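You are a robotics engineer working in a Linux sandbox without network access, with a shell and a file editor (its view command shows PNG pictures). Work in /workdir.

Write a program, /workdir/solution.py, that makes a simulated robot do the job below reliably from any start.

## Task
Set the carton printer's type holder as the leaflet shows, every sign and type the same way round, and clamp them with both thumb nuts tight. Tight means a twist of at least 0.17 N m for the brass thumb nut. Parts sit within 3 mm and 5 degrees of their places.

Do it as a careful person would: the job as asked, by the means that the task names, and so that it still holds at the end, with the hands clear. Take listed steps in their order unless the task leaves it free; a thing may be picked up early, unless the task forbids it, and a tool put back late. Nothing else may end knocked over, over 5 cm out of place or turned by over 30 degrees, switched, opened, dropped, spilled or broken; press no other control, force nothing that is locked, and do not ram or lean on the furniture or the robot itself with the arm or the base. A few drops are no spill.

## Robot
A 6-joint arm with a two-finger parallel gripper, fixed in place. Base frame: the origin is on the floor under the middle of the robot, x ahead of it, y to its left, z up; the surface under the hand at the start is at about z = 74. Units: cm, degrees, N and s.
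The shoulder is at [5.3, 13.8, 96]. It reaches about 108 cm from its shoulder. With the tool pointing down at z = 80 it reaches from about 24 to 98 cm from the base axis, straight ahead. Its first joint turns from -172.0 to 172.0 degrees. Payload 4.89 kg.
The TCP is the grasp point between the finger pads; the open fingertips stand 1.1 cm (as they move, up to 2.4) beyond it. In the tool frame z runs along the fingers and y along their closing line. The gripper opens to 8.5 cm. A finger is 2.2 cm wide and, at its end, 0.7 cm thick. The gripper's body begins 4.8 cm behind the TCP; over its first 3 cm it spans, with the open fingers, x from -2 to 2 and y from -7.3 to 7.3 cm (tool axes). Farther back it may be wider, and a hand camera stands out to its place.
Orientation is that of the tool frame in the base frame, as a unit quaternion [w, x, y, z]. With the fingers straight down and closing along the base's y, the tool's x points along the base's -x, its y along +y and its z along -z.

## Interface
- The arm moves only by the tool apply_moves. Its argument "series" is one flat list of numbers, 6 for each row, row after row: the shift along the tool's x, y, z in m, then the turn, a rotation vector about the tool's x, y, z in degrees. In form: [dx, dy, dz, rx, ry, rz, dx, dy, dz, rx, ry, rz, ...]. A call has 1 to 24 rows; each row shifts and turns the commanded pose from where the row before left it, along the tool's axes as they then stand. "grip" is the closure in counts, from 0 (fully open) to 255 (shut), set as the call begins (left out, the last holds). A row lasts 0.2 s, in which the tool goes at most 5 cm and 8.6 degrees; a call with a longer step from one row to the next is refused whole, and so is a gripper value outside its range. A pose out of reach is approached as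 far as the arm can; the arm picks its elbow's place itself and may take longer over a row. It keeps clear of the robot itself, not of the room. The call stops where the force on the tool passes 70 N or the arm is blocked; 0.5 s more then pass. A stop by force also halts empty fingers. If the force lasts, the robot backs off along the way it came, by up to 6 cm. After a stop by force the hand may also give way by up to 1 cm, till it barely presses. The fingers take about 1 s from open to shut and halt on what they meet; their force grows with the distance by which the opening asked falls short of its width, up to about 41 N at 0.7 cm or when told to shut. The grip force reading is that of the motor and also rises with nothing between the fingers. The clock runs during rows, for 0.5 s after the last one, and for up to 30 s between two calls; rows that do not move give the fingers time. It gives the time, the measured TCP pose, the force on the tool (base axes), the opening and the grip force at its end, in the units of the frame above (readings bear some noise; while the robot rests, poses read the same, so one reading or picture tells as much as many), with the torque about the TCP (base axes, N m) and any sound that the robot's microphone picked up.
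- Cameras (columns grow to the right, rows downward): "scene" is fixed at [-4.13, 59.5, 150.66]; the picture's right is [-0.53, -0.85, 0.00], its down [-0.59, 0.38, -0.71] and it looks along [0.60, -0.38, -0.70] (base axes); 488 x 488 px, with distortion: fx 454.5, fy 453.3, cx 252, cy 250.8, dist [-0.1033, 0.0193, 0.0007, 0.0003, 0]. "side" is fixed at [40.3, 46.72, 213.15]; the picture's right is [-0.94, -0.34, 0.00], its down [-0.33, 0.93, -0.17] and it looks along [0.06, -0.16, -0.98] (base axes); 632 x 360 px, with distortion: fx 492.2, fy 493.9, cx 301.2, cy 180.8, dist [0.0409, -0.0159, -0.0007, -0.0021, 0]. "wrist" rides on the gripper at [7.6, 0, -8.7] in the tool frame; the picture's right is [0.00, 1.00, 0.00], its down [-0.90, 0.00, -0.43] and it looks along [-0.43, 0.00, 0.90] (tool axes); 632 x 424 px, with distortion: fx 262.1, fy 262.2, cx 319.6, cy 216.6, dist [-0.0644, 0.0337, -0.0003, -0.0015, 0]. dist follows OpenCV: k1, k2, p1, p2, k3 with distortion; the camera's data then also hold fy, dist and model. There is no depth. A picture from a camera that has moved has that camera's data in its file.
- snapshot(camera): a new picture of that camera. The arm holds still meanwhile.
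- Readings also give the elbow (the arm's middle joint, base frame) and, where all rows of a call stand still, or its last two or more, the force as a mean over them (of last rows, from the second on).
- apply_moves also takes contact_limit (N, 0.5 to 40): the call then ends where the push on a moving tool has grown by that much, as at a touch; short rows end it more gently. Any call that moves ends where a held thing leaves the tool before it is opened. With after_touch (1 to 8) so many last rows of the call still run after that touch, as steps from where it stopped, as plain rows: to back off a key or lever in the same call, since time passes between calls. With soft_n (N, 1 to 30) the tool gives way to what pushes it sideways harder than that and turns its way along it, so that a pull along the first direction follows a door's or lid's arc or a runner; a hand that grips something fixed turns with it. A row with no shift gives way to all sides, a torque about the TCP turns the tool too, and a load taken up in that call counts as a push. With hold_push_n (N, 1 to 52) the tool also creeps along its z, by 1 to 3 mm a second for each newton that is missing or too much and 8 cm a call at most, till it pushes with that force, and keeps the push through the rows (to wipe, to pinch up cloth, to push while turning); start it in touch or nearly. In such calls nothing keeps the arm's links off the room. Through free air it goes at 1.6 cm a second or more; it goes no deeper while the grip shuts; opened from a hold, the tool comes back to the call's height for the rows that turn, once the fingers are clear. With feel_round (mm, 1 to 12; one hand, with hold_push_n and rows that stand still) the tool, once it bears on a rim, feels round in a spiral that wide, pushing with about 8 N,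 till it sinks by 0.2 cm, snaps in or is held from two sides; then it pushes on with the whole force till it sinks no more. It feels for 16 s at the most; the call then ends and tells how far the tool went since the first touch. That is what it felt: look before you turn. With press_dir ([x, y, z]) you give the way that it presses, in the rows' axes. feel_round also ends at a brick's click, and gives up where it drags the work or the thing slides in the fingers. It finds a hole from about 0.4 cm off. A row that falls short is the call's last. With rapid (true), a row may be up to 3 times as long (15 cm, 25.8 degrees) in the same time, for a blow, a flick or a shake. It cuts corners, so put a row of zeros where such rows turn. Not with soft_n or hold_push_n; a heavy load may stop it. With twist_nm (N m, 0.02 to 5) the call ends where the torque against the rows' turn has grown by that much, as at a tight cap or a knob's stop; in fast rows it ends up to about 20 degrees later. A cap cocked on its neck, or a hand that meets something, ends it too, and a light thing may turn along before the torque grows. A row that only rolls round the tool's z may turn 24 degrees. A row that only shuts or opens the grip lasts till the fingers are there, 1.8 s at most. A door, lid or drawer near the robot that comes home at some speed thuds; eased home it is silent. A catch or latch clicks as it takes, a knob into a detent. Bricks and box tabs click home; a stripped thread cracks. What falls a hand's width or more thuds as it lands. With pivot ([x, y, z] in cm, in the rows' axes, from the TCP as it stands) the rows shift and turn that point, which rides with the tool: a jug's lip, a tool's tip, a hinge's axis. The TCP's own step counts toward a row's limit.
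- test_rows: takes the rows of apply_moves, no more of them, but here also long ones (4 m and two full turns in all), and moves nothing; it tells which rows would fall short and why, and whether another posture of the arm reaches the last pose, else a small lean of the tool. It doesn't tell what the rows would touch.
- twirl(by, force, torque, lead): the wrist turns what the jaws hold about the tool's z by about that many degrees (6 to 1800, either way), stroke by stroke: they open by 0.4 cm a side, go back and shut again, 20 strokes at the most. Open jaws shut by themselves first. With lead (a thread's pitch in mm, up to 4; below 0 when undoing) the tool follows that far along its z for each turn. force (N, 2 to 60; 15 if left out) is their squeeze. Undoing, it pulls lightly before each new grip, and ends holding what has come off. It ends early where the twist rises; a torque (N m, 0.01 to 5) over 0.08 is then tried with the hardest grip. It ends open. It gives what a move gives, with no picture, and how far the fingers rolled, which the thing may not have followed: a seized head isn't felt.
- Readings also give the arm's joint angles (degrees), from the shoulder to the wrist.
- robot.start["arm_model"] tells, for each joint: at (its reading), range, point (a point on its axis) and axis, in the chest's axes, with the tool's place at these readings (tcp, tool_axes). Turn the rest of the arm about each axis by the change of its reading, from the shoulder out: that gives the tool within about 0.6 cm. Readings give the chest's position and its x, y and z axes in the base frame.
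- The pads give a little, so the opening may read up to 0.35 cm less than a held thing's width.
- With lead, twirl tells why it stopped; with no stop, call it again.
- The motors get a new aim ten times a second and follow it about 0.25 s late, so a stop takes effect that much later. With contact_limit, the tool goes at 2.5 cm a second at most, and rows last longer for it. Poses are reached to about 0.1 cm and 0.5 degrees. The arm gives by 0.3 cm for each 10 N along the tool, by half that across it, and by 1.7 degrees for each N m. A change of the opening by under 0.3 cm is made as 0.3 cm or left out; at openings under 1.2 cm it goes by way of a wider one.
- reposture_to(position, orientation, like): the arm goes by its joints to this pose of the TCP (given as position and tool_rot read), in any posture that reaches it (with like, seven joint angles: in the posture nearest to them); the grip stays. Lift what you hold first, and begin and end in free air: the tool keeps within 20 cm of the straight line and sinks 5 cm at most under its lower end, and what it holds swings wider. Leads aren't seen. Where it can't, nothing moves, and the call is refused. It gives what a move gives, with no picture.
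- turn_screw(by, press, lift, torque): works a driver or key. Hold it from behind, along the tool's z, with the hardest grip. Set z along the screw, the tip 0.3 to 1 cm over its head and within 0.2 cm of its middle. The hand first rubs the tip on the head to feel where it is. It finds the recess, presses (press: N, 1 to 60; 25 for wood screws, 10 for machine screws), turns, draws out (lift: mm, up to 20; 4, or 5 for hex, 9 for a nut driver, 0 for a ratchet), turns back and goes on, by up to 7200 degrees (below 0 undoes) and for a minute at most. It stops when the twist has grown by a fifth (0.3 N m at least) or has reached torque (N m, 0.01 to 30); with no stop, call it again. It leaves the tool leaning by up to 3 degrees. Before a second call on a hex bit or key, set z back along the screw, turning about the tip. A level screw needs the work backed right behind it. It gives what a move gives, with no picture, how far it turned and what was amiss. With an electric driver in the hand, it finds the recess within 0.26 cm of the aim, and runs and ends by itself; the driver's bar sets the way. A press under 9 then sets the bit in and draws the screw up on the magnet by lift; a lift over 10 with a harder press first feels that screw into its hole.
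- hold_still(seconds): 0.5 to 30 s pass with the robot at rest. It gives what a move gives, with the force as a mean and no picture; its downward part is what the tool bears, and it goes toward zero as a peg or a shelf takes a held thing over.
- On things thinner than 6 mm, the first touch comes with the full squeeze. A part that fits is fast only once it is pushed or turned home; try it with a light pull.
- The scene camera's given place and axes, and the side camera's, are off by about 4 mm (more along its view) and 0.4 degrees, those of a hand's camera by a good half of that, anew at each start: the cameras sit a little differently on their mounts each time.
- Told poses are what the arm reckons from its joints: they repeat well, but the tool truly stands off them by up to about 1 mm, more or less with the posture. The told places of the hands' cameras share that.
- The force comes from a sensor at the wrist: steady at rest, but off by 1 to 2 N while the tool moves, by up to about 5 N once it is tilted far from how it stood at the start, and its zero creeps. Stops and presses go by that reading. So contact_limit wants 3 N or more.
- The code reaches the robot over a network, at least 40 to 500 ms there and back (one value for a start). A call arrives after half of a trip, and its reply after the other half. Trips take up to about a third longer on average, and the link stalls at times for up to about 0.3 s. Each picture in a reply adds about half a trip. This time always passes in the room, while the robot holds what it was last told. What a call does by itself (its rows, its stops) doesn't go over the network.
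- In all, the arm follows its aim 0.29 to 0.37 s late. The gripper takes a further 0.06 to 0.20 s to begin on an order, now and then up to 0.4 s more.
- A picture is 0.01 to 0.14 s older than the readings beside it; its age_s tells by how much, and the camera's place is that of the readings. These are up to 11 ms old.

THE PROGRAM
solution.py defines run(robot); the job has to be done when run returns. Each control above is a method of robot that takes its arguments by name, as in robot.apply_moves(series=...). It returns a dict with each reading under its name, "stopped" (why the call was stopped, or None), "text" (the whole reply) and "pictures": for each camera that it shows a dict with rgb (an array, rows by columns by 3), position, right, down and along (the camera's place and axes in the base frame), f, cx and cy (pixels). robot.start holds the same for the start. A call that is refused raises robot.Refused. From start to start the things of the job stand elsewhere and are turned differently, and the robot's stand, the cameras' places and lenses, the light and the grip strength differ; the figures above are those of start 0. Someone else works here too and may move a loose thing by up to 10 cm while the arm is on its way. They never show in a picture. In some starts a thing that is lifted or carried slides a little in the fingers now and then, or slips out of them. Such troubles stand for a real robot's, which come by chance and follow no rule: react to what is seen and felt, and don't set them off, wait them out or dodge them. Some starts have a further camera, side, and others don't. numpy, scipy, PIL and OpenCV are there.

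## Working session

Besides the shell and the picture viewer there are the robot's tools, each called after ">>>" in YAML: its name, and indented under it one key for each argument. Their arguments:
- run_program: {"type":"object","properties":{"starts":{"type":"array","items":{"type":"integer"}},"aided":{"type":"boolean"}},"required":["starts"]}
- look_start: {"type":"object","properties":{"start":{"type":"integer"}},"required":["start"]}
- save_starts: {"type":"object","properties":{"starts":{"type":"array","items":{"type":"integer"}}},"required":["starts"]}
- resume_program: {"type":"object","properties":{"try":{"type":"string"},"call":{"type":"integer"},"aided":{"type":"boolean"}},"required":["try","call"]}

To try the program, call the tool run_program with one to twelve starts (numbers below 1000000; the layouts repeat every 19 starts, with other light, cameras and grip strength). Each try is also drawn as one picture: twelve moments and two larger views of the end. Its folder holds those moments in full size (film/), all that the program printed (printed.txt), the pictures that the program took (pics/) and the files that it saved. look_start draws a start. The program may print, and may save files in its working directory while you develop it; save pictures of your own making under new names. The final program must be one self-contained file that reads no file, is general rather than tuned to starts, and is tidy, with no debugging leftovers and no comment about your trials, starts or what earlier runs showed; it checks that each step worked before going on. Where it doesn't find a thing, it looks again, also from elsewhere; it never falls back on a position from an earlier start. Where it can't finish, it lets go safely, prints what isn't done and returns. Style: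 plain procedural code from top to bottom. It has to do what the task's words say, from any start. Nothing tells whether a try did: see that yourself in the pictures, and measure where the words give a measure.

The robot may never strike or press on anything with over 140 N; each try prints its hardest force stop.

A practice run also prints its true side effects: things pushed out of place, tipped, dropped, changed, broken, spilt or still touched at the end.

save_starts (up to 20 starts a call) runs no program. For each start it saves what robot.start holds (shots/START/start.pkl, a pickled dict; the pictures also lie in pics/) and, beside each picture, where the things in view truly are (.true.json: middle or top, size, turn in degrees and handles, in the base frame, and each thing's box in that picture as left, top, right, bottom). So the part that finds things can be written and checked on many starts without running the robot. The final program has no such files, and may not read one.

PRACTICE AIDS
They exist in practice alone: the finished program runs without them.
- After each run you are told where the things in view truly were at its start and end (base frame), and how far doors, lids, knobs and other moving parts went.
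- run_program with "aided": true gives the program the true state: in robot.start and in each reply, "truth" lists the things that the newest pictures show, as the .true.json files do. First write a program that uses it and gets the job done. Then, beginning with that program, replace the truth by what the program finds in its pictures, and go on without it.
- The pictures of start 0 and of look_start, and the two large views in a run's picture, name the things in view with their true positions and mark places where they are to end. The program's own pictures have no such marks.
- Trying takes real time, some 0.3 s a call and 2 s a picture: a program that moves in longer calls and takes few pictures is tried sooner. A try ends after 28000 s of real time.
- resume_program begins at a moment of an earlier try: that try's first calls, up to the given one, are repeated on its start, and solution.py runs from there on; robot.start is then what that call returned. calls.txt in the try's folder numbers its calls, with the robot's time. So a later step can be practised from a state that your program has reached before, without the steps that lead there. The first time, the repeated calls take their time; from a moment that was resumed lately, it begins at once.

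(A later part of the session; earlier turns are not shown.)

```bash
cd /workdir && cat src/a_head.py src/b_shapes.py src/c_vision.py
```

```text
"""Sets the carton printer's type holder: three blocks, five types, the clamp bar and two thumb nuts.

Units are cm, degrees and N. A pose is a 4 x 4 matrix whose origin lies in the middle of the thing's
underside; the y axis of the holder and of a piece points to the top of the sign.
"""
from contextlib import suppress
from functools import lru_cache
from itertools import product
from types import SimpleNamespace

import cv2
import numpy as np
from scipy.ndimage import gaussian_filter1d, map_coordinates
from scipy.optimize import least_squares
from scipy.spatial.transform import Rotation

TABLE = 74.0

# The pockets in the holder's frame, as the leaflet fills them. The T is a spare and stays where it is.
BLOCKS = {"umbrella": (-5.4, 3.2), "glass": (0.0, 3.2), "arrows": (5.4, 3.2)}
TYPES = {"2": (-6.4, -3.6), "F": (-3.2, -3.6), "7": (0.0, -3.6), "4": (3.2, -3.6), "R": (6.4, -3.6)}
POCKETS = {**BLOCKS, **TYPES}
PIECES = [*POCKETS, "T"]
NUTS = ["one nut", "other nut"]
PARTS = [*POCKETS, "bar", *NUTS]
PLATE = (13.5, 6.8)  # half the sides of the holder
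STUDS = [(-11.6, -0.4), (11.6, -0.4)]

# Places in the holder's frame over which the table is looked at.
NEAR_PLACES = [(22, 4), (22, -18), (-22, -18), (-22, 4)]
FAR_PLACES = [(-45, 15), (-45, -15), (0, -28), (0, 3), (45, -15), (45, 15)]

# Heights over the holder's underside.
POCKET_FLOOR, FRAME_TOP, BAR_SEAT, STUD_TOP = 1.1, 1.5, 1.9, 3.9
# Heights over a part's own underside.
PIECE_TOP, BAR_FLAT, BAR_TOP, NUT_TOP = 3.0, 0.8, 1.9, 1.4
NUT_RADIUS = 1.23

HEADROOM = 1.2        # what hand and load keep over all that they pass
HOVER = TABLE + 10.0  # height of the TCP for a close look
TIGHT = 0.17          # N m that a nut has to withstand
TWIST = 0.32          # N m up to which the nuts are turned, if the grip allows
TILT_RANGE, ROLL_RANGE = (-30, 45), (-45, 45)  # how far the hand can lean close to the table
TRIES = 16            # attempts in a row that may get no further part done

# The wrist camera's axes (right, down, along) and place in the tool frame, as drawn.
CAMERA_AXES = np.array([[0.0, -0.9034, -0.4288], [1.0, 0.0, 0.0], [0.0, -0.4288, 0.9034]])
CAMERA_PLACE = np.array([7.6, 0.0, -8.7])

# Colour mixes that are high inside an outline and low outside it.
BLUE, WARM, ORANGE, DARK, PALE, BRASS = range(6)
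MIXES = np.array([[-1, 0, 1], [1, 0, -1], [1.5, -1.5, 0], [-1, 0, 0], [1.6, 0, -1], [0.7, 0.3, -1.1]])

# Materials, and how they look beside the table's cloth: the logarithms of red over green, of green over blue
# and of the brightness, followed by how far each of these may be off.
CLOTH, PLASTIC, STEEL, WOOD, RUBBER, INK, YELLOW, OTHER = range(8)
TONES = np.array([
    [0.00, 0.00, -0.10, 0.08, 0.08, 2.00],
    [-0.17, -0.15, 0.00, 0.20, 0.13, 2.00],
    [0.13, 0.16, 0.30, 0.10, 0.11, 2.00],
    [0.35, 0.53, -0.20, 0.13, 0.24, 2.00],
    [0.58, 0.49, 0.35, 0.16, 0.16, 1.30],
    [0.22, 0.20, -0.70, 0.25, 0.20, 0.65],
    [0.30, 0.95, 0.00, 0.26, 0.50, 2.50],
])


class Setback(Exception):
    """An attempt has failed; the step can be tried again."""


class Unfinished(Exception):
    """A step cannot be done."""


# ---------------------------------------------------------------- poses

def pose(position, yaw=0.0):
    frame = np.eye(4)
    frame[:3, :3] = Rotation.from_euler("z", yaw, degrees=True).as_matrix()
    frame[:3, 3] = position
    return frame


def nudge(change):
    """The pose of a shift and a rotation vector, six numbers in all."""
    frame = pose(change[:3])
    frame[:3, :3] = Rotation.from_rotvec(change[3:6], degrees=True).as_matrix()
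    return frame


def apply(frame, points):
    return np.asarray(points, float) @ frame[:3, :3].T + frame[:3, 3]


def local(frame, points):
    return (np.asarray(points, float) - frame[:3, 3]) @ frame[:3, :3]


def yaw_of(frame):
    return np.degrees(np.arctan2(frame[1, 0], frame[0, 0]))


def lean_of(frame):
    return np.degrees(np.arccos(np.clip(abs(frame[2, 2]), 0, 1)))


def at_height(frame, height):
    return pose((0, 0, height - frame[2, 3])) @ frame


def wrap(angle, period=360.0):
    return (angle + period / 2) % period - period / 2


def apart(first, second):
    """Distance of two poses, seen from above."""
    return np.hypot(*(first[:2, 3] - second[:2, 3]))


# ---------------------------------------------------------------- shapes

def arc(x, y, wide, high, start, end, count=14):
    angles = np.radians(np.linspace(start, end, count))
    return list(zip(x + wide * np.cos(angles), y + high * np.sin(angles)))


def oblong(x, y, half_x, half_y):
    return [(x - half_x, y - half_y), (x + half_x, y - half_y), (x + half_x, y + half_y), (x - half_x, y + half_y)]


def strokes(*lines, width=0.33):
    """Polygons that draw lines with flat ends and round joints."""
    polygons = []
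    for line in lines:
        line = np.array(line, float)
        for a, b in zip(line, line[1:]):
            side = np.array([a[1] - b[1], b[0] - a[0]]) * width / 2 / np.linalg.norm(b - a)
            polygons.append([a + side, b + side, b - side, a - side])
        polygons += [arc(*joint, width / 2, width / 2, 0, 360) for joint in line[1:-1]]
    return polygons


def arrow(x):
    return [oblong(x, -0.25, 0.21, 0.77), [(x - 0.66, 0.5), (x + 0.66, 0.5), (x, 1.7)]]


# The signs as they stand on the pieces, mirrored for printing.
SIGNS = {
    "umbrella": [arc(0, 0.3, 1.78, 1.37, 0, 180)] + strokes([(0, 0.4)] + arc(0.35, -1.2, 0.35, 0.35, 180, 360)),
    "glass": [[(-0.97, 1.67)] + arc(0, 0.85, 0.97, 1.0, 180, 360) + [(0.97, 1.67)], oblong(0, -1.55, 0.8, 0.16)]
    + strokes([(0, 0), (0, -1.5)]),
    "arrows": arrow(-0.9) + arrow(0.9) + [oblong(0, -1.5, 1.7, 0.2)],
    "2": strokes(arc(0, 0.5, 0.62, 0.62, 0, 220) + [(0.63, -1.08), (-0.8, -1.08)]),
    "F": strokes([(-0.85, 1.07), (0.6, 1.07), (0.6, -1.25)], [(-0.45, 0.08), (0.6, 0.08)]),
    "7": strokes([(0.77, 1.07), (-0.7, 1.07), (0.27, -1.13)]),
    "4": strokes([(-0.3, 1.27), (-0.3, -1.25)], [(-0.25, 1.1), (0.7, -0.38), (-0.85, -0.38)]),
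    "R": strokes([(0.57, -1.25), (0.57, 1.08)] + arc(-0.1, 0.54, 0.53, 0.54, 90, 270) + [(0.57, 0.0)],
                 [(-0.1, 0.0), (-0.67, -1.17)]),
    "T": strokes([(-0.85, 1.08), (0.85, 1.08)], [(0, 1.08), (0, -1.25)]),
}


def half_body(name):
    """Half the sides of a piece's body; its foot stands out by 0.4 along y."""
    return (2.4, 2.2) if name in BLOCKS else (1.4, 1.8)


def top_of(name):
    return NUT_TOP if name in NUTS else BAR_TOP if name == "bar" else PIECE_TOP


def middle_of(name, frame):
    return apply(frame, (0, 0, top_of(name) / 2))


def paint(layers, radius, scale, yaw=0.0):
    """A square picture of (polygon, value) layers; x runs along the columns and y along the rows."""
    half = int(radius * scale)
    canvas = np.zeros((4 * (2 * half + 1),) * 2, np.float32)
    turn = pose((0, 0, 0), yaw)[:2, :2]
    for polygon, value in layers:
        corners = (np.array(polygon) @ turn.T * scale + half + 0.5) * 4 - 0.5
        cv2.fillPoly(canvas, [np.round(corners * 16).astype(np.int32)], value, shift=4)
    return cv2.resize(canvas, (2 * half + 1,) * 2, interpolation=cv2.INTER_AREA)


def rim(polygon, near, far, mix, spacing, hollow=False, margin=0.2):
    """Edge points round an upright prism, as rows of x, y, normal, height where that side faces the
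    camera, height where it faces away (nan: not to be seen) and colour mix."""
    rows = []
    corners = np.array(polygon, float)
    for a, b in zip(corners, np.roll(corners, -1, axis=0)):
        length = np.linalg.norm(b - a)
        if length > 2 * margin:
            along = (b - a) / length
            normal = np.array([along[1], -along[0]]) * (-1 if hollow else 1)
            count = max(1, round((length - 2 * margin) / spacing))
            for step in margin + (np.arange(count) + 0.5) / count * (length - 2 * margin):
                rows.append([*(a + along * step), *normal, near, far, mix])
    return np.array(rows)


@lru_cache(None)
def piece_edges(name):
    scale = 50
    ink = paint([(polygon, 1.0) for polygon in SIGNS[name]], 2.2, scale)
    slope_y, slope_x = np.gradient(cv2.GaussianBlur(ink, None, 2.5))
    slope = np.hypot(slope_x, slope_y)
    rows = []
    for contour in cv2.findContours((ink > 0.5).astype(np.uint8), cv2.RETR_LIST, cv2.CHAIN_APPROX_NONE)[0]:
        for u, v in contour[::8, 0]:
            if slope[v, u] > 0.9 * slope.max():
                normal = -np.array([slope_x[v, u], slope_y[v, u]]) / slope[v, u]
                rows.append([*(np.array([u, v]) - len(ink) // 2 + 0.3 * normal) / scale, *normal, 2.83, PIECE_TOP, DARK])
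    x, y = half_body(name)
    return np.vstack([rows, rim(oblong(0, 0, x - 0.09, y - 0.09), 2.78, 2.79, ORANGE, 0.2),
                      rim(oblong(0, 0, x, y + 0.4), 0.05, np.nan, WARM, 0.2)])


def pocket_pose(name):
    return pose((*POCKETS[name], POCKET_FLOOR))


def pocket_outlines():
    return [oblong(*POCKETS[name], half_body(name)[0] + 0.08, half_body(name)[1] + 0.48) for name in POCKETS]


@lru_cache(None)
def holder_edges():
    return np.vstack([rim(oblong(0, 0, 8.4, 6.4), FRAME_TOP, FRAME_TOP, BLUE, 0.35)]
                     + [rim(pocket, FRAME_TOP, FRAME_TOP, BLUE, 0.4, True, 0.5) for pocket in pocket_outlines()])


def ring(x, radius, near, far, mix, count):
    return np.array([[x + radius * c, radius * s, c, s, near, far, mix] for c, s in arc(0, 0, 1, 1, 0, 360, count + 1)[1:]])


@lru_cache(None)
def bar_edges():
    return np.vstack([rim(oblong(0, 0, 12.8, 1.3), BAR_FLAT, BAR_FLAT, PALE, 0.5, margin=0.4)]
                     + [ring(x, 0.35, BAR_FLAT, BAR_FLAT, DARK, 20) for x, _ in STUDS])


@lru_cache(None)
def nut_edges(shaded):
    """The rim of a nut's top or, as that hardly shows in the shade of the hand, its whole outline."""
    return ring(0, NUT_RADIUS, 0.4, NUT_TOP, BRASS, 48) if shaded else ring(0, NUT_RADIUS, NUT_TOP, NUT_TOP, PALE, 48)


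def boxes_of(name, frame):
    """The room that a thing takes, as boxes of pose, low corner and high corner."""
    if name == "leaflet":
        return [(frame @ nudge((0, 0, 0, -26, 0, 0)), (-23.5, -0.5, -10), (23.5, 15, 31))]
    if name == "holder":
        blocks = [(0, 0, *PLATE, POCKET_FLOOR), (0, 0, 8.4, 6.4, FRAME_TOP)]
        blocks += [(*stud, half, half, top) for stud in STUDS for half, top in ((0.7, BAR_SEAT), (0.3, STUD_TOP))]
    elif name == "bar":
        blocks = [(0, 0, 12.8, 1.3, BAR_FLAT), (0, 0, 7.0, 0.3, BAR_TOP)]
    elif name in NUTS:
        blocks = [(0, 0, 1.15, 1.15, NUT_TOP)]
    else:
        x, y = half_body(name)
        blocks = [(0, 0, x, y, PIECE_TOP), (0, 0, x, y + 0.4, 0.8)]
    return [(frame, (x - half_x, y - half_y, 0), (x + half_x, y + half_y, top)) for x, y, half_x, half_y, top in blocks]


def fingertips(gap):
    """How far the fingertips stand beyond the TCP."""
    return np.interp(gap, [2.2, 3.6, 4.8, 5.5, 6.5, 7.5, 8.5], [2.38, 2.28, 2.09, 1.98, 1.73, 1.42, 1.05])


def hand_boxes(tool, gap):
    """Pads, their backs, knuckles, palm, wrist and, last of all, the camera."""
    tip, half = fingertips(gap), gap / 2
    side = [(1.1, half, half + 0.7, tip - 3.8, tip), (0.8, half, half + 1.35, tip - 4.3, tip - 0.6),
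            (1.9, half, min(half + 4.5, 7.3), -8.0, tip - 4.2)]
    boxes = [(tool, (-x, min(sign * a, sign * b), back), (x, max(sign * a, sign * b), front))
             for x, a, b, back, front in side for sign in (-1, 1)]
    body = [((-3.8, -4, -16), (3.8, 4, -5.6)), ((-8, -8, -31), (8, 8, -17)), ((4, -3.5, -13), (10.5, 3.5, -7))]
    return boxes + [(tool, low, high) for low, high in body]


def filling(boxes):
    """Points spread through the boxes."""
    unit = np.mgrid[0:1:6j, 0:1:4j, 0:1:3j].reshape(3, -1).T
    return np.vstack([apply(frame, low + unit * np.subtract(high, low)) for frame, low, high in boxes])


def clearance(points, boxes):
    """The least distance from the points to the boxes, below zero inside one."""
    gaps = [(np.abs(local(frame, points) - np.add(low, high) / 2) - np.subtract(high, low) / 2).max(1).min()
            for frame, low, high in boxes]
    return min(gaps, default=99.0)


# ---------------------------------------------------------------- pictures

def make_view(picture):
    """A picture with its camera's pose and lens, and the boxes that are known to block the view."""
    axes = np.column_stack([picture[key] for key in ("right", "down", "along")])
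    frame = pose(picture["position"])
    frame[:3, :3] = Rotation.from_matrix(axes).as_matrix()
    return SimpleNamespace(
        rgb=np.asarray(picture["rgb"], np.float32), frame=frame, solids=[],
        focal=np.array([picture["f"], picture.get("fy", picture["f"])]),
        centre=np.array([picture["cx"], picture["cy"]]), lens=picture.get("dist", [0.0] * 5))


def project(view, points, frame=None):
    seen = local(view.frame if frame is None else frame, points)
    depth = np.maximum(seen[..., 2], 0.1)
    x, y = np.clip(seen[..., 0] / depth, -2, 2), np.clip(seen[..., 1] / depth, -2, 2)
    k1, k2, p1, p2, k3 = view.lens
    square = x * x + y * y
    capped = np.minimum(square, 2.5)
    gain = 1 + capped * (k1 + capped * (k2 + capped * k3))
    bent = np.stack([x * gain + 2 * p1 * x * y + p2 * (square + 2 * x * x),
                     y * gain + p1 * (square + 2 * y * y) + 2 * p2 * x * y], -1)
    return bent * view.focal + view.centre


def visible(view, points, solids=()):
    """Which points lie inside the picture with no box (pose, low corner, high corner) in the way."""
    pixels = project(view, points)
    free = (pixels > 4).all(-1) & (pixels < np.array(view.rgb.shape[1::-1]) - 5).all(-1)
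    for frame, low, high in [*view.solids, *solids]:
        eye = local(frame, view.frame[:3, 3])
        rays = local(frame, points) - eye + 1e-9
        first, second = (low - eye) / rays, (high - eye) / rays
        enter, leave = np.minimum(first, second).max(-1), np.maximum(first, second).min(-1)
        free &= (enter > leave) | (enter > 1) | (leave < 0)
    return free


def plan_view(view, middle, height, radius, scale):
    """The picture laid out on a level plane round a place; returns colours, validity and the grid."""
    steps = np.arange(-int(radius * scale), int(radius * scale) + 1) / scale
    grid = np.stack(np.broadcast_arrays(middle[0] + steps[None], middle[1] + steps[:, None], height), -1)
    pixels = project(view, grid).astype(np.float32)
    shrink = view.focal[0] / (view.frame[2, 3] - height) / scale
    source = cv2.GaussianBlur(view.rgb, None, max(0.3, 0.35 * shrink))
    colours = cv2.remap(source, pixels[..., 0], pixels[..., 1], cv2.INTER_LINEAR, borderMode=cv2.BORDER_REPLICATE)
    return colours, visible(view, grid), grid


def find_edges(view, edges, frame, reach, solids=()):
    """Looks across each visible edge point of a model, up to reach pixels, for the step in its colour mix."""
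    normals = np.column_stack([edges[:, 2:4], np.zeros(len(edges))])
    facing = ((local(frame, view.frame[:3, 3])[:2] - edges[:, :2]) * edges[:, 2:4]).sum(1) > 0
    points = np.column_stack([edges[:, :2], np.where(facing, edges[:, 4], edges[:, 5])])
    keep = np.isfinite(points[:, 2])
    keep[keep] = visible(view, apply(frame, points[keep]), solids)
    points, normals, mixes = points[keep], normals[keep], edges[keep, 6].astype(int)
    pixels = project(view, apply(frame, points))
    along = project(view, apply(frame, points + 0.05 * np.cross(normals, [0, 0, 1]))) - pixels
    along /= np.linalg.norm(along, axis=1, keepdims=True) + 1e-9
    across = along[:, ::-1] * [-1, 1]
    across *= np.sign(((project(view, apply(frame, points + 0.05 * normals)) - pixels) * across).sum(1))[:, None]
    steps = np.arange(-reach - 1.5, reach + 1.6, 0.25)
    spots = (pixels[:, None, None] + steps[:, None, None] * across[:, None, None]
             + np.array([-1.0, 0.0, 1.0])[:, None] * along[:, None, None])
    colours = np.stack([map_coordinates(view.rgb[..., band], [spots[..., 1], spots[..., 0]], order=1, mode="nearest")
                        for band in range(3)], -1).mean(2)
    profiles = (colours * MIXES[mixes][:, None]).sum(-1)
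    fall = -4 * gaussian_filter1d(profiles, 2.8, axis=1, order=1, mode="nearest")
    peak = 6 + fall[:, 6:-6].argmax(1)
    before, top, after = (fall[np.arange(len(peak)), peak + shift] for shift in (-1, 0, 1))
    good = (top >= before) & (top >= after) & (top > 0.8 + 0.02 * colours.mean((1, 2)))
    offset = steps[peak] + 0.125 * (before - after) / np.minimum(before - 2 * top + after, -1e-6)
    return SimpleNamespace(points=points[good], pixels=(pixels + offset[:, None] * across)[good],
                           across=across[good], mixes=mixes[good], tried=mixes)


def misses(view, found, frame, camera=None):
    """How far, in pixels, the model's edge points lie outside the edges found."""
    return ((project(view, apply(frame, found.points), camera) - found.pixels) * found.across).sum(1)


def fit(view, edges, frame, play, reaches=(5, 3, 2), solids=()):
    """Moves a model till its edges lie on those of the picture. play gives, for each of the six
    freedoms in the model's axes, how far it may be off. Returns the pose and the share of edges that agree,
    of the dark ones if the model has any."""
    play = np.array(play, float)
    free = np.flatnonzero(play)
    values = np.zeros(len(free) + len(MIXES))

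    def moved(values):
        change = np.zeros(6)
        change[free] = values[:len(free)] * play[free]
        return frame @ nudge(change)

    def errors(values):
        bloom = 0.3 * values[len(free):]
        return np.concatenate([(misses(view, found, moved(values)) + bloom[found.mixes]) / 0.4, values])

    for reach in reaches:
        found = find_edges(view, edges, moved(values), reach, solids)
        if len(found.points) < 8:
            return frame, 0.0
        values = least_squares(errors, values, loss="cauchy", f_scale=1.5, max_nfev=25).x
    telling = DARK if DARK in edges[:, 6] else edges[0, 6]
    agree = found.mixes[np.abs(errors(values)[:len(found.points)]) < 2.2]
    return moved(values), np.sum(agree == telling) / max(np.sum(found.tried == telling), 12)
```

```bash
cd /workdir && cat src/d_tumble.py src/e_arm.py src/f_look.py
```

```text
# ---------------------------------------------------------------- things that lie any way round

def within(polygons, points):
    mask = paint([(polygon, 1.0) for polygon in polygons], 14, 12)
    index = np.clip(np.round(points[..., :2] * 12).astype(int) + len(mask) // 2, 0, len(mask) - 1)
    return mask[index[..., 1], index[..., 0]] > 0.5


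def material_at(name, points):
    """What a thing is made of at points of its own frame."""
    if name in PIECES:
        return np.where(points[:, 2] < 2.65, WOOD, np.where(within(SIGNS[name], points), INK, RUBBER))
    if name == "holder":
        blue = (points[:, 2] > POCKET_FLOOR + 0.05) & (np.abs(points[:, 0]) < 9) & ~within(pocket_outlines(), points)
        return np.where(blue, PLASTIC, STEEL)
    return np.full(len(points), STEEL if name == "bar" else YELLOW if name in NUTS else OTHER)


def prisms_of(name):
    """A part's shape as a stack of (polygon, lower height, upper height)."""
    if name in NUTS:
        return [(arc(0, 0, radius, radius, 0, 360, 13)[1:], low, high)
                for radius, low, high in ((0.7, 0.0, 0.2), (NUT_RADIUS, 0.2, NUT_TOP))]
    if name == "bar":
        return [(oblong(0, 0, 12.8, 1.3), 0.0, BAR_FLAT), (oblong(0, 0, 7.0, 0.3), BAR_FLAT, BAR_TOP)]
    x, y = half_body(name)
    return [(oblong(0, 0, x, y + 0.4), 0.0, 0.8), (oblong(0, 0, x, y), 0.8, 2.85)]


def patches(prisms, spacing):
    """Cuts the faces of prisms into patches; returns their middles and their outward areas."""
    def spread(low, high):
        count = max(1, round((high - low) / spacing))
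        return low + (np.arange(count) + 0.5) / count * (high - low), (high - low) / count

    rows = []
    for polygon, low, high in prisms:
        corners = np.array(polygon)
        (xs, wide), (ys, long), (zs, tall) = map(spread, (*corners.min(0), low), (*corners.max(0), high))
        cap = np.array(list(product(xs, ys)))
        rows += [(x, y, z, 0, 0, way * wide * long)
                 for x, y in cap[within([polygon], cap)] for z, way in ((low, -1), (high, 1))]
        for a, b in zip(corners, np.roll(corners, -1, axis=0)):
            steps, step = spread(0, np.linalg.norm(b - a))
            x, y = (b - a) / np.linalg.norm(b - a)
            rows += [(a[0] + x * along, a[1] + y * along, z, y * step * tall, -x * step * tall, 0)
                     for along in steps for z in zs]
    return np.hsplit(np.array(rows, np.float32), 2)


@lru_cache(None)
def skin(name, spacing):
    """A part's surface patches, measured from its middle, with their materials and the ways from which each shows."""
    prisms = prisms_of(name)
    points, areas = patches(prisms, spacing)
    ways = Rotation.random(600, 0).apply((0, 0, 1))
    shown = ways @ areas.T > 0
    for reach, (polygon, low, high) in product((0.0, 0.15, 0.3, 0.5, 0.8, 1.2), prisms):
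        probes = points + 0.05 * np.sign(areas) + reach * ways[:, None]
        own_side = (low < points[:, 2]) & (points[:, 2] < high) & (areas[:, 2] == 0)
        shown &= own_side | ~(within([polygon], probes) & (low < probes[..., 2]) & (probes[..., 2] < high))
    bare = shown.any(0)
    middle = np.float32((0, 0, top_of(name) / 2))
    corners = np.float32([(*corner, z) for polygon, low, high in prisms for corner in polygon for z in (low, high)])
    return SimpleNamespace(points=points[bare] - middle, areas=areas[bare], materials=material_at(name, points[bare]),
                           hull=np.vstack([points[bare], corners]) - middle, ways=ways, shown=shown[:, bare])


def evidence(view, things):
    """Compares a picture, straightened, with the known things. For each pixel it gives their depth, and by how much
    each material would explain its colour better than they do."""
    lens = np.array([[200.0, 0, 250], [0, 200, 165], [0, 0, 1]])
    pixels = np.stack([*np.meshgrid(np.arange(500), np.arange(330)), np.ones((330, 500))], -1)
    eye, rays = view.frame[:3, 3], pixels @ np.linalg.inv(lens).T @ view.frame[:3, :3].T
    depth = (TABLE - eye[2]) / np.minimum(rays[..., 2], -0.01)
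    known = np.where(depth < 50, CLOTH, OTHER)
    boxes = [(name, box) for name in things for box in boxes_of(name, things[name])]
    for name, (frame, low, high) in boxes + [("hand", box) for box in view.solids]:
        start, ways = local(frame, eye), rays @ frame[:3, :3] + 1e-9
        first, second = (low - start) / ways, (high - start) / ways
        enter = np.minimum(first, second).max(-1)
        hit = (enter < np.maximum(first, second).min(-1)) & (0 < enter) & (enter < depth)
        depth[hit], known[hit] = enter[hit], material_at(name, start + ways[hit] * enter[hit, None])
    source = project(view, eye + rays).astype(np.float32)
    colours = cv2.remap(cv2.GaussianBlur(view.rgb, None, 0.8), source[..., 0], source[..., 1], cv2.INTER_LINEAR)
    known[~colours.any(-1)] = OTHER
    tones = np.log(colours + 6) @ np.array([[1, -1, 0], [0, 1, -1], [0, 1, 0]]).T
    if (known == CLOTH).any():
        tones -= np.median(tones[known == CLOTH], axis=0)
    fits = np.array([1 / (1 + np.sum(((tones - tone[:3]) / tone[3:]) ** 2, -1) ** 2) for tone in TONES])
    strange = (known == OTHER) | (known == CLOTH) & (cv2.blur(fits[CLOTH], (5, 5)) < 0.6)
    too_large = cv2.getStructuringElement(cv2.MORPH_ELLIPSE, (91, 91))
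    known[cv2.morphologyEx(np.uint8(strange), cv2.MORPH_OPEN, too_large) > 0] = OTHER
    present = np.take_along_axis(fits, np.minimum(known, len(fits) - 1)[None], 0)
    gains = (fits - np.maximum(0.15, present)) * (known != OTHER)
    gains[:, [0, -1]] = gains[:, :, [0, -1]] = 0
    return SimpleNamespace(eye=eye, lens=lens @ view.frame[:3, :3].T, depth=depth.astype(np.float32),
                           gains=gains.astype(np.float32))


def likely_places(name, sights, middle):
    """Places round a middle with their votes, those first where the pictures show most of a part's materials."""
    cells = np.mgrid[-20:20.1:0.5, -20:20.1:0.5, 0.7:6.5].reshape(3, -1).T + (*middle, TABLE)
    votes = 0
    for sight in sights:
        seen = (cells - sight.eye) @ sight.lens.T
        gains = cv2.blur(sight.gains[np.unique(skin(name, 0.4).materials)].max(0), (11, 11))
        votes += map_coordinates(gains, (seen[:, 1::-1] / seen[:, 2:]).T, order=0)
    order = np.argsort(-votes)
    return cells[order], votes[order]


def ground_map(things, middle):
    """Heights of the table and the known things round a place, a pixel to the millimetre.
    The studs are left out, as the bar and the nuts can slide down them."""
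    layers = []
    for name, thing in things.items():
        for points in [filling([box]) for box in boxes_of(name, thing) if name != "leaflet"]:
            outline = cv2.convexHull(np.float32(points[:, :2] - middle))[:, 0]
            if cv2.contourArea(outline) > 1:
                layers.append((points[:, 2].max(), outline, points[:, 2].max()))
    for pocket in pocket_outlines():
        outline = apply(things["holder"], [(*corner, 0) for corner in pocket])[:, :2] - middle
        layers.append((TABLE + FRAME_TOP + 0.01, outline, TABLE + POCKET_FLOOR))
    layers.sort(key=lambda layer: layer[0])
    heights = paint([(outline, height - TABLE) for _, outline, height in layers], 40, 10)
    return TABLE + cv2.erode(heights, np.ones((3, 3)))


def rate(shape, turns, places, ground, middle, sights):
    """Lays a part on the ground at each turn and place. Returns where its middle comes to lie, and the area by which
    it explains the pictures better, less a little for lying high."""
    count = len(turns)
    hull = (turns.reshape(-1, 3) @ shape.hull.T).reshape(count, 3, -1)
    cells = (hull[:, :2] + (places[:, :2, None] - middle[:, None])) * 10 + len(ground) / 2
    cells = np.clip(cells, 0, len(ground) - 1).astype(int)
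    rests = (ground[cells[:, 1], cells[:, 0]] - hull[:, 2]).max(1)
    places = np.column_stack([places[:, :2], np.maximum(places[:, 2], rests)])
    total = np.zeros(count)
    for sight in sights:
        seen = ((sight.lens @ turns).astype(np.float32).reshape(-1, 3) @ shape.points.T).reshape(count, 3, -1)
        seen += ((places - sight.eye) @ sight.lens.T)[..., None]
        depth = np.maximum(seen[:, 2], 1)
        rows, columns = (np.clip(seen[:, axis] / depth + 0.5, 0, size - 1).astype(int)
                         for axis, size in zip((1, 0), sight.depth.shape))
        eyes = np.einsum("nij,ni->nj", turns, sight.eye - places).astype(np.float32)
        areas = np.maximum(eyes @ shape.areas.T - (shape.points * shape.areas).sum(1), 0) / depth
        areas *= shape.shown[(eyes @ shape.ways.T).argmax(1)] & (depth < sight.depth[rows, columns] + 0.3)
        total += (areas * sight.gains[shape.materials, rows, columns]).sum(1)
    size = np.linalg.norm(shape.areas, axis=1).sum() / 4
    return places, total / len(sights) / size - 0.1 * np.minimum(places[:, 2] - rests, 0.5)


def upside_down(views, middle):
    """Whether the pictures show the dark ring of a level nut's collar, which belongs underneath."""
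    top, depths = middle + (0, 0, NUT_TOP / 2), []
    for view in views:
        colours, valid, grid = plan_view(view, top, top[2], 1.4, 25)
        light = np.log(colours[..., :2].sum(-1) + 12)
        central = np.linalg.norm(grid - top, axis=-1) < 0.45
        hole = grid[central][cv2.GaussianBlur(light, None, 4)[central].argmin()]
        dents = cv2.morphologyEx(light, cv2.MORPH_BLACKHAT, cv2.getStructuringElement(cv2.MORPH_ELLIPSE, (9, 9)))
        if valid[central].all():
            depths.append(dents[np.abs(np.linalg.norm(grid - hole, axis=-1) - 0.72) < 0.12].mean())
    return bool(depths) and np.median(depths) > 0.04


def resting_turn(name, turn, middle, views):
    """The exact turn in which a part rests, if it is near one; outlines say little on a nut's lean or the bar's roll."""
    yaw, pitch, roll = Rotation.from_matrix(turn).as_euler("ZYX", degrees=True)
    if name in NUTS and abs(turn[2, 2]) > 0.85:
        pitch, roll = 0, 180 * upside_down(views, middle)
    elif name == "bar":
        pitch *= abs(pitch) > 1.5
        roll = 0 if abs(roll) < 25 else 132 * np.sign(roll) if abs(roll) > 100 else roll
    elif turn[2, 2] > 0.99:
        pitch = roll = 0
    else:
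        return turn
    return Rotation.from_euler("ZYX", (yaw, pitch, roll), degrees=True).as_matrix()


def locate(name, views, things, middle):
    """The pose in which a part best explains what the pictures show besides the known things, and its rating.
    Many random poses are improved step by step; halfway, the best are also tried turned on to their other sides."""
    rng = np.random.default_rng(0)
    sights, ground = [evidence(view, things) for view in views], ground_map(things, middle)
    fine = 0.14 if name in NUTS else 0.4 if name == "bar" else 0.28
    reach = np.abs(skin(name, fine).points).max(0)
    levers, stretch = np.hypot(np.roll(reach, 1), np.roll(reach, -1)), (4 if name == "bar" else 1, 1, 1)
    sides = Rotation.create_group("O").as_matrix()
    rolls = Rotation.from_rotvec(np.kron(np.arange(15, 360, 15)[:, None], np.eye(3)), degrees=True).as_matrix()

    def rated(turns, places, spacing):
        turns, places = turns.reshape(-1, 3, 3), places.reshape(-1, 3)
        lots = [rate(skin(name, spacing), turns[first:first + 200], places[first:first + 200], ground, middle, sights)
                for first in range(0, len(turns), 200)]
        return (turns, *map(np.concatenate, zip(*lots)))

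    def improved(turns, places, ratings, schedule):
        for keep, stride in schedule:
            best = np.argsort(-ratings)[:keep]
            jolts = rng.normal(0, stride, (keep, max(12, 900 // keep), 6))
            jolts *= rng.random(jolts.shape) < 0.6
            jolts[:, 0] = 0
            swings = Rotation.from_rotvec((jolts[..., 3:] / levers).reshape(-1, 3)).as_matrix().reshape(keep, -1, 3, 3)
            places = places[best, None] + np.einsum("nij,nmj->nmi", turns[best], jolts[..., :3] * stretch)
            places[:, 1::3, 2] = TABLE
            turns, places, ratings = rated(turns[best, None] @ swings, places, fine if keep < 50 else 2.5 * fine)
            best = np.arange(keep) * jolts.shape[1] + ratings.reshape(keep, -1).argmax(1)
            turns, places, ratings = turns[best], places[best], ratings[best]
        order = np.argsort(-ratings)
        return turns[order], places[order], ratings[order]

    places = rng.choice(likely_places(name, sights, middle)[0][:800 if name == "bar" else 200], 12000)
    turns = Rotation.from_euler("z", rng.uniform(-np.pi, np.pi, (12000, 1))).as_matrix() @ rng.choice(sides, 12000)
    turns[::2] = Rotation.random(6000, rng).as_matrix()
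    turns, places, _ = improved(*rated(turns, places, 2.5 * fine),
                                [(300, 0.6), (200, 0.5), (120, 0.4), (60, 0.4), (30, 0.3), (20, 0.25)])
    turned = turns[:8, None] @ np.vstack([sides, rolls])
    turns, places, ratings = improved(*rated(turned, np.repeat(places[:8], turned.shape[1], 0), fine),
                                      [(200, 0.2), (100, 0.2), (40, 0.2), (20, 0.2), (10, 0.15), (6, 0.12),
                                       (4, 0.1), (3, 0.07), (2, 0.05), (2, 0.04)])
    frame = pose(places[0])
    frame[:3, :3] = resting_turn(name, turns[0], places[0], views)
    frame[2, 3] = min(places[0, 2] + 0.2, rated(frame[:3, :3], places[0] - (0, 0, 0.3), fine)[1][0, 2])
    return frame @ pose((0, 0, -top_of(name) / 2)), ratings[0]


# ---------------------------------------------------------------- moving the arm

def tool_pose(position, heading, tilt=0.0, roll=0.0):
    """The fingers point down and the camera's side faces the heading. A tilt turns the hand about the closing line,
    at 25 so far that the camera looks straight down; a roll leans it towards one finger."""
    return pose(position, heading) @ nudge((0, 0, 0, 180 + roll, 0, 0)) @ nudge((0, 0, 0, 0, tilt, 0))


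def told_pose(reply):
    frame = pose(reply["position"])
    frame[:3, :3] = Rotation.from_quat(np.roll(reply["tool_rot"], -1)).as_matrix()
    return frame


def wrist_stop(job, place):
    """The heading at which the last joint meets its stop when the tool points down over a place."""
    x, y = place[:2] - job.shoulder[:2]
    return np.degrees(np.arctan2(y, x) - np.arcsin(min(1.0, 13.5 / np.hypot(x, y))))


def winding(job, tool):
    """The heading of the tool, counted so that no turn passes the last joint's stop, and the degrees left to that stop."""
    stop = wrist_stop(job, tool[:2, 3])
    turn = (yaw_of(tool) - stop) % 360
    return stop + turn, min(turn, 360 - turn) - 5


def overreach(job, tool):
    """By how much a pose lies farther out than the arm reaches with its elbow still a little bent."""
    x, y, z = tool[:3, 3] - 24.2 * tool[:3, 2] - job.shoulder
    return np.sqrt(max(0.0, x * x + y * y - 13.3 ** 2)) - 10.0 - np.sqrt(80.3 ** 2 - z * z)


def between(job, start, end, step=4.0):
    """Poses that lead straight from start to end, one row apart."""
    first, last = winding(job, start)[0], winding(job, end)[0]
    lean = pose((0, 0, 0), -first)[:3, :3] @ start[:3, :3]
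    swing = Rotation.from_matrix(lean.T @ pose((0, 0, 0), -last)[:3, :3] @ end[:3, :3]).as_rotvec(degrees=True)
    shift = end[:3, 3] - start[:3, 3]
    count = int(max(np.linalg.norm(shift) / step, (abs(last - first) + np.linalg.norm(swing)) / 8.0)) + 1
    poses = []
    for part in np.arange(1, count + 1) / count:
        frame = pose(start[:3, 3] + part * shift, first + part * (last - first))
        frame[:3, :3] = frame[:3, :3] @ lean @ Rotation.from_rotvec(part * swing, degrees=True).as_matrix()
        poses.append(frame)
    return poses


def command(job, control, **arguments):
    """Calls one of the robot's controls, and keeps track of the tool and of what it holds."""
    try:
        reply = getattr(job.robot, control)(**arguments)
    except job.robot.Refused as refusal:
        job.aim = job.tool
        raise Setback(f"the robot refused a move: {refusal}") from None
    job.tool, job.gap = told_pose(reply), reply["finger_gap"]
    error = np.linalg.inv(job.aim) @ job.tool
    turn = Rotation.from_matrix(error[:3, :3]).as_rotvec(degrees=True)
    if reply["stopped"] or np.abs(error[:3, 3]).max() > 0.1 or np.abs(turn).max() > 0.5:
        job.aim = job.tool
    if job.held and (job.gap < 0.55 * job.held.width or "left the tool" in (reply["stopped"] or "")):
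        name, job.held = job.held.name, None
        job.astray[name] = job.tool[:2, 3]
        raise Setback(f"{name} slipped out of the fingers")
    return reply


def move(job, waypoints, step=4.0, **options):
    """Goes through the waypoints; returns why the arm stopped early, or None."""
    poses = [job.aim]
    for waypoint in waypoints:
        if not np.allclose(waypoint, poses[-1], atol=0.003):
            poses += between(job, poses[-1], waypoint, step) + [waypoint]
    for first in range(0, len(poses) - 1, 24):
        rows, previous = [], job.aim
        for frame in poses[first + 1:first + 25]:
            change = np.linalg.inv(previous) @ frame
            rows += [*(change[:3, 3] / 100), *Rotation.from_matrix(change[:3, :3]).as_rotvec(degrees=True)]
            previous = frame
        job.aim = previous
        stopped = command(job, "apply_moves", series=[float(value) for value in rows], **options)["stopped"]
        if stopped:
            return stopped
        if np.linalg.norm(job.tool[:3, 3] - previous[:3, 3]) > 0.4:
            return "the pose is out of reach"
    return None


def lower(job, height, step, limit):
    """Goes straight down to a height of the TCP; returns True if it met something on the way."""
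    return move(job, [at_height(job.aim, height)], step, contact_limit=limit) is not None


def set_fingers(job, gap):
    return command(job, "apply_moves", series=[0.0] * 6, grip=int(np.clip(round(255 * (1 - gap / 8.5)), 0, 255)))


def load_boxes(job, tool):
    return boxes_of(job.held.name, tool @ job.held.offset) if job.held else []


def obstacles(job, but=None):
    return [box for name, frame in job.things.items() if name != but for box in boxes_of(name, frame)]


def cruising(job, tool):
    """The pose, raised as far as it takes for hand and load to pass over everything but the leaflet.
    A load goes straight up; empty fingers go back the way they point."""
    highest = max([TABLE + POCKET_FLOOR + PIECE_TOP] + [filling([box])[:, 2].max() for box in obstacles(job, "leaflet")])
    lowest = filling(hand_boxes(tool, 0.0) + hand_boxes(tool, job.gap) + load_boxes(job, tool))[:, 2].min()
    way = np.array([0, 0, 1]) if job.held else tool[:3, 2] / tool[2, 2]
    return pose(way * max(0.0, highest + HEADROOM - lowest)) @ tool


def travel(job, target):
    """Rises, crosses to the target, round the leaflet if need be, and sinks to it. Loads are carried more slowly."""
    leaflet = job.things.get("leaflet")
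    ends = [cruising(job, job.aim), cruising(job, target)]
    routes = [ends]
    if leaflet is not None:
        for distance in (8, 14, 20):
            pulled = [pose(-leaflet[:3, 1] * max(0.0, local(leaflet, end[:3, 3])[1] + distance)) @ end for end in ends]
            routes.append([ends[0], *pulled, ends[1]])

    def room(route):
        tools = [tool for start, end in zip(route, route[1:]) for tool in between(job, start, end)]
        points = np.vstack([filling(hand_boxes(tool, job.gap) + load_boxes(job, tool)) for tool in tools])
        return min(1.5, clearance(points, boxes_of("leaflet", leaflet)))

    stopped = move(job, [*(max(routes, key=room) if len(routes) > 1 else ends), target], 2.0 if job.held else 4.0)
    if stopped:
        raise Setback(f"the arm was stopped on its way: {stopped}")


def rise(job):
    move(job, [cruising(job, job.aim)], 2.0)


# ---------------------------------------------------------------- looking round

def look(job):
    """A picture of the wrist camera, placed by the tool's pose and the camera's mount."""
    view = make_view(job.robot.snapshot(camera="wrist")["pictures"]["wrist"])
    view.tool = pose(job.tool[:3, 3])
    view.tool[:3, :3] = view.frame[:3, :3] @ drawn_mount()[:3, :3].T
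    view.frame = view.tool @ (drawn_mount() if job.mount is None else job.mount)
    view.solids = hand_boxes(view.tool, job.gap)[:-1]
    if "leaflet" in job.things:
        view.solids += boxes_of("leaflet", job.things["leaflet"])
    return view


def drawn_mount():
    frame = pose(CAMERA_PLACE)
    frame[:3, :3] = Rotation.from_matrix(CAMERA_AXES).as_matrix()
    return frame


def drawn_in(job, tool):
    """The pose, shifted as far as it takes to lie within reach and clear of the leaflet."""
    outward = tool[:2, 3] - job.shoulder[:2]
    distance = np.linalg.norm(outward)
    tool = pose((*outward / distance * (max(0.0, 30 - distance) - max(0.0, overreach(job, tool))), 0)) @ tool
    leaflet = job.things.get("leaflet")
    while leaflet is not None and clearance(filling(hand_boxes(tool, 8.5)), boxes_of("leaflet", leaflet)) < 2:
        tool = pose(-leaflet[:3, 1]) @ tool
    return tool


def look_down(job, place, height, heading):
    """A picture from a height above a place on the table, or from as near to that as the arm gets."""
    for turn in (0, 60, -60):
        tool = tool_pose((0, 0, 0), heading + turn, 10)
        tool[:3, 3] = (*place[:2], TABLE + height) - tool[:3, :3] @ CAMERA_PLACE
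        tool = drawn_in(job, tool)
        if winding(job, tool)[1] > 15:
            break
    travel(job, tool)
    return look(job)


def look_round(job, place, height):
    """Slanting pictures of a place from four sides, with the fingers spread out of the way."""
    set_fingers(job, 8.5)
    headings = wrist_stop(job, place) + np.array([45, 135, 225, 315])
    views = []
    for heading in headings if winding(job, job.aim)[0] < headings.mean() else headings[::-1]:
        tool = drawn_in(job, tool_pose((*place, TABLE + height), heading, -8) @ pose((3, 0, 0)))
        if winding(job, tool)[1] > 15:
            travel(job, tool)
            views.append(look(job))
    return views


def find_holder(job):
    """Places the holder, and the leaflet behind it, well enough for a close look."""
    scene = make_view(job.robot.snapshot(camera="scene")["pictures"]["scene"])
    sightings = spot_holder(scene, (58, 10), 60)
    move(job, [at_height(job.aim, max(job.aim[2, 3], TABLE + 33))])
    for place in [sighting[:2, 3] for sighting in sightings[:1]] + [(60, 30), (60, 0), (60, -30), (40, 50)]:
        view = look_down(job, place, 41, yaw_of(sightings[0]) - 90 if sightings else 180)
        for frame in spot_holder(view, place, 35)[:1]:
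            holder, share = fit(view, holder_edges(), frame, (0.4, 0.4, 0.2, 0, 0, 2), (4, 3, 2))
            if share > 0.5:
                job.things["holder"] = at_height(holder, TABLE)
                leaflets = [holder @ np.linalg.inv(rough) @ edge for rough in sightings[:1]
                            for edge in spot_leaflet(scene, rough)] or spot_leaflet(view, holder)
                job.things["leaflet"] = leaflets[0] if leaflets else holder @ pose((0, 10, 0))
                return
    raise Setback("the type holder was not found")


def calibrate(job):
    """Finds how the camera sits on the hand, and the holder's exact pose, from pictures taken from three sides."""
    holder, sightings = job.things["holder"], []
    for turn in (180, 270, 0):
        tool = tool_pose((0, 0, 0), yaw_of(holder) + turn)
        tool[:3, 3] = apply(holder, (0, 0, 12.5)) - 3 * tool[:3, 0]
        if winding(job, tool)[1] > 15:
            travel(job, tool)
            view = look(job)
            frame, share = fit(view, holder_edges(), holder, (0.4, 0.4, 0.3, 0.5, 0.5, 1), (7, 4, 2))
            if share > 0.5:
                sightings.append((view, find_edges(view, holder_edges(), frame, 2)))
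    if len(sightings) < 2:
        raise Setback("the holder was not where it had been seen")

    def placed(values):
        return holder @ pose((*values[6:8], 0), values[8])

    def errors(values):
        mount = drawn_mount() @ nudge(values[:6])
        return np.concatenate([misses(view, found, placed(values), view.tool @ mount) + values[9]
                               for view, found in sightings] + [2 * values[:6]])

    values = least_squares(errors, np.zeros(10), loss="soft_l1", f_scale=0.3).x
    job.mount, job.things["holder"] = drawn_mount() @ nudge(values[:6]), placed(values)


def seated_boxes(job, holder):
    """The room that the finished parts take, with the holder at a pose."""
    shift = holder @ np.linalg.inv(job.things["holder"])
    return [box for name in job.done for box in boxes_of(name, shift @ job.things[name])]


def refind_holder(job):
    """Looks from above whether the holder has been moved, and moves what is known of it and its contents along."""
    old = holder = job.things["holder"]
    for height in (41, 22):
        view = look_down(job, holder[:2, 3], height, yaw_of(holder) - 90)
        seen = spot_pieces(view, holder[:2, 3], 25, TABLE + POCKET_FLOOR)
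        guesses = [seen[name] @ np.linalg.inv(pocket_pose(name)) for name in seen if name in job.done]
        fits = [fit(view, holder_edges(), guess, (0.4, 0.4, 0, 0, 0, 2), (5, 3, 2), seated_boxes(job, guess))
                for guess in [holder, *guesses, *spot_holder(view, holder[:2, 3], 25)]]
        holder, share = max(fits, key=lambda pair: pair[1])
    if share > 0.5 and (apart(holder, old) > 0.2 or abs(wrap(yaw_of(holder) - yaw_of(old))) > 0.8):
        for name in ["holder", *job.done]:
            job.things[name] = holder @ np.linalg.inv(old) @ job.things[name]


def spot(job, view, middle, radius):
    """The parts that the picture shows standing on the table. A nut is taken for the one that was nearest."""
    def distance(nut, name):
        return apart(nut, job.things[name]) if name in job.things else 4.0

    seen = {**spot_pieces(view, middle, radius, TABLE), **spot_bar(view, middle, radius)}
    for nut in sorted(spot_nuts(view, middle, radius), key=lambda nut: min(distance(nut, name) for name in NUTS)):
        for name in sorted(set(NUTS) - set(seen), key=lambda name: (distance(nut, name), name))[:1]:
            seen[name] = nut
    return seen


def take_stock(job, view, middle, radius):
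    """Notes where the things that stand on the table are, and returns their names."""
    seen = {name: frame for name, frame in spot(job, view, middle, radius).items()
            if name not in job.done | job.awry and (np.abs(local(job.things["holder"], frame[:3, 3])[:2]) > PLATE).any()}
    job.things.update(seen)
    job.ground += [frame[:2, 3] for frame in seen.values()]
    return set(seen)


def overviews(job, places, turn=-90):
    """Pictures from high over places in the holder's frame, one by one, each with its place; stock is taken of each."""
    holder = job.things["holder"]
    for x, y in places:
        place = apply(holder, (x, y, 0))[:2]
        view = look_down(job, place, 39, yaw_of(holder) + turn)
        take_stock(job, view, place, 36)
        yield view, place


def survey(job):
    """Looks over the table round the holder until all parts are known."""
    for _ in overviews(job, NEAR_PLACES):
        if all(name in job.things for name in [*PARTS, "T"]):
            return


def relocate(job, name, place):
    """Looks from all sides for a part near a place. It is awry unless the pictures agree that it stands on the table."""
    job.awry.discard(name)
    for last in (False, True):
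        job.things.pop(name, None)
        views = look_round(job, place, 20 if name == "bar" else 14)
        sightings = [job.things[name] for view in views if name in take_stock(job, view, place, 16)]
        agreed = sum(apart(sighting, sightings[-1]) < 0.45 for sighting in sightings) > max(1, len(views) / 2)
        if agreed and not (name in NUTS and upside_down(views, middle_of(name, sightings[-1]))):
            return
        job.things.pop(name, None)
        frame, rating = locate(name, views, job.things, place)
        place, before = middle_of(name, frame)[:2], place
        if rating < 0.1:
            return
        if rating > 0.2 and (last or np.linalg.norm(place - before) < 4):
            job.things[name] = frame
            job.awry.add(name)
            return


def search(job, name):
    """Looks all over the table for a part, and then closely where the pictures show something like it."""
    for turn in (-90, 180):
        hints = []
        for view, place in overviews(job, NEAR_PLACES + FAR_PLACES, turn):
            if name in job.things:
                relocate(job, name, job.things[name][:2, 3])
            if name in job.things:
                return
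            places, votes = likely_places(name, [evidence(view, job.things)], place)
            hints.append((votes[0], places[0, :2]))
        for _, place in sorted(hints, key=lambda hint: -hint[0])[:3]:
            relocate(job, name, place)
            if name in job.things:
                return
    raise Unfinished(f"{name} was not found")


def in_pocket(job, name, view):
    """Whether the picture shows the piece in its pocket, the right way round."""
    pocket = job.things["holder"] @ pocket_pose(name)
    frame, share = fit(view, piece_edges(name), pocket, (0.3, 0.3, 0, 0, 0, 3), (4, 2))
    return share > 0.6 and apart(frame, pocket) < 0.3 and abs(wrap(yaw_of(frame) - yaw_of(pocket))) < 4


def follow_holder(job, view):
    """The holder's pose as this picture shows it. Where its frame is hidden, the pieces in it vouch for it."""
    holder = job.things["holder"]
    solids = load_boxes(job, view.tool) + seated_boxes(job, holder)
    frame, share = fit(view, holder_edges(), holder, (0.07, 0.07, 0, 0, 0, 0.15), (4, 2), solids)
    if share > 0.5:
        return frame
    if any(in_pocket(job, name, view) for name in job.done.intersection(POCKETS)):
        return holder
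    job.astray["holder"] = holder[:2, 3]
    raise Setback("the holder is not where it was")
```

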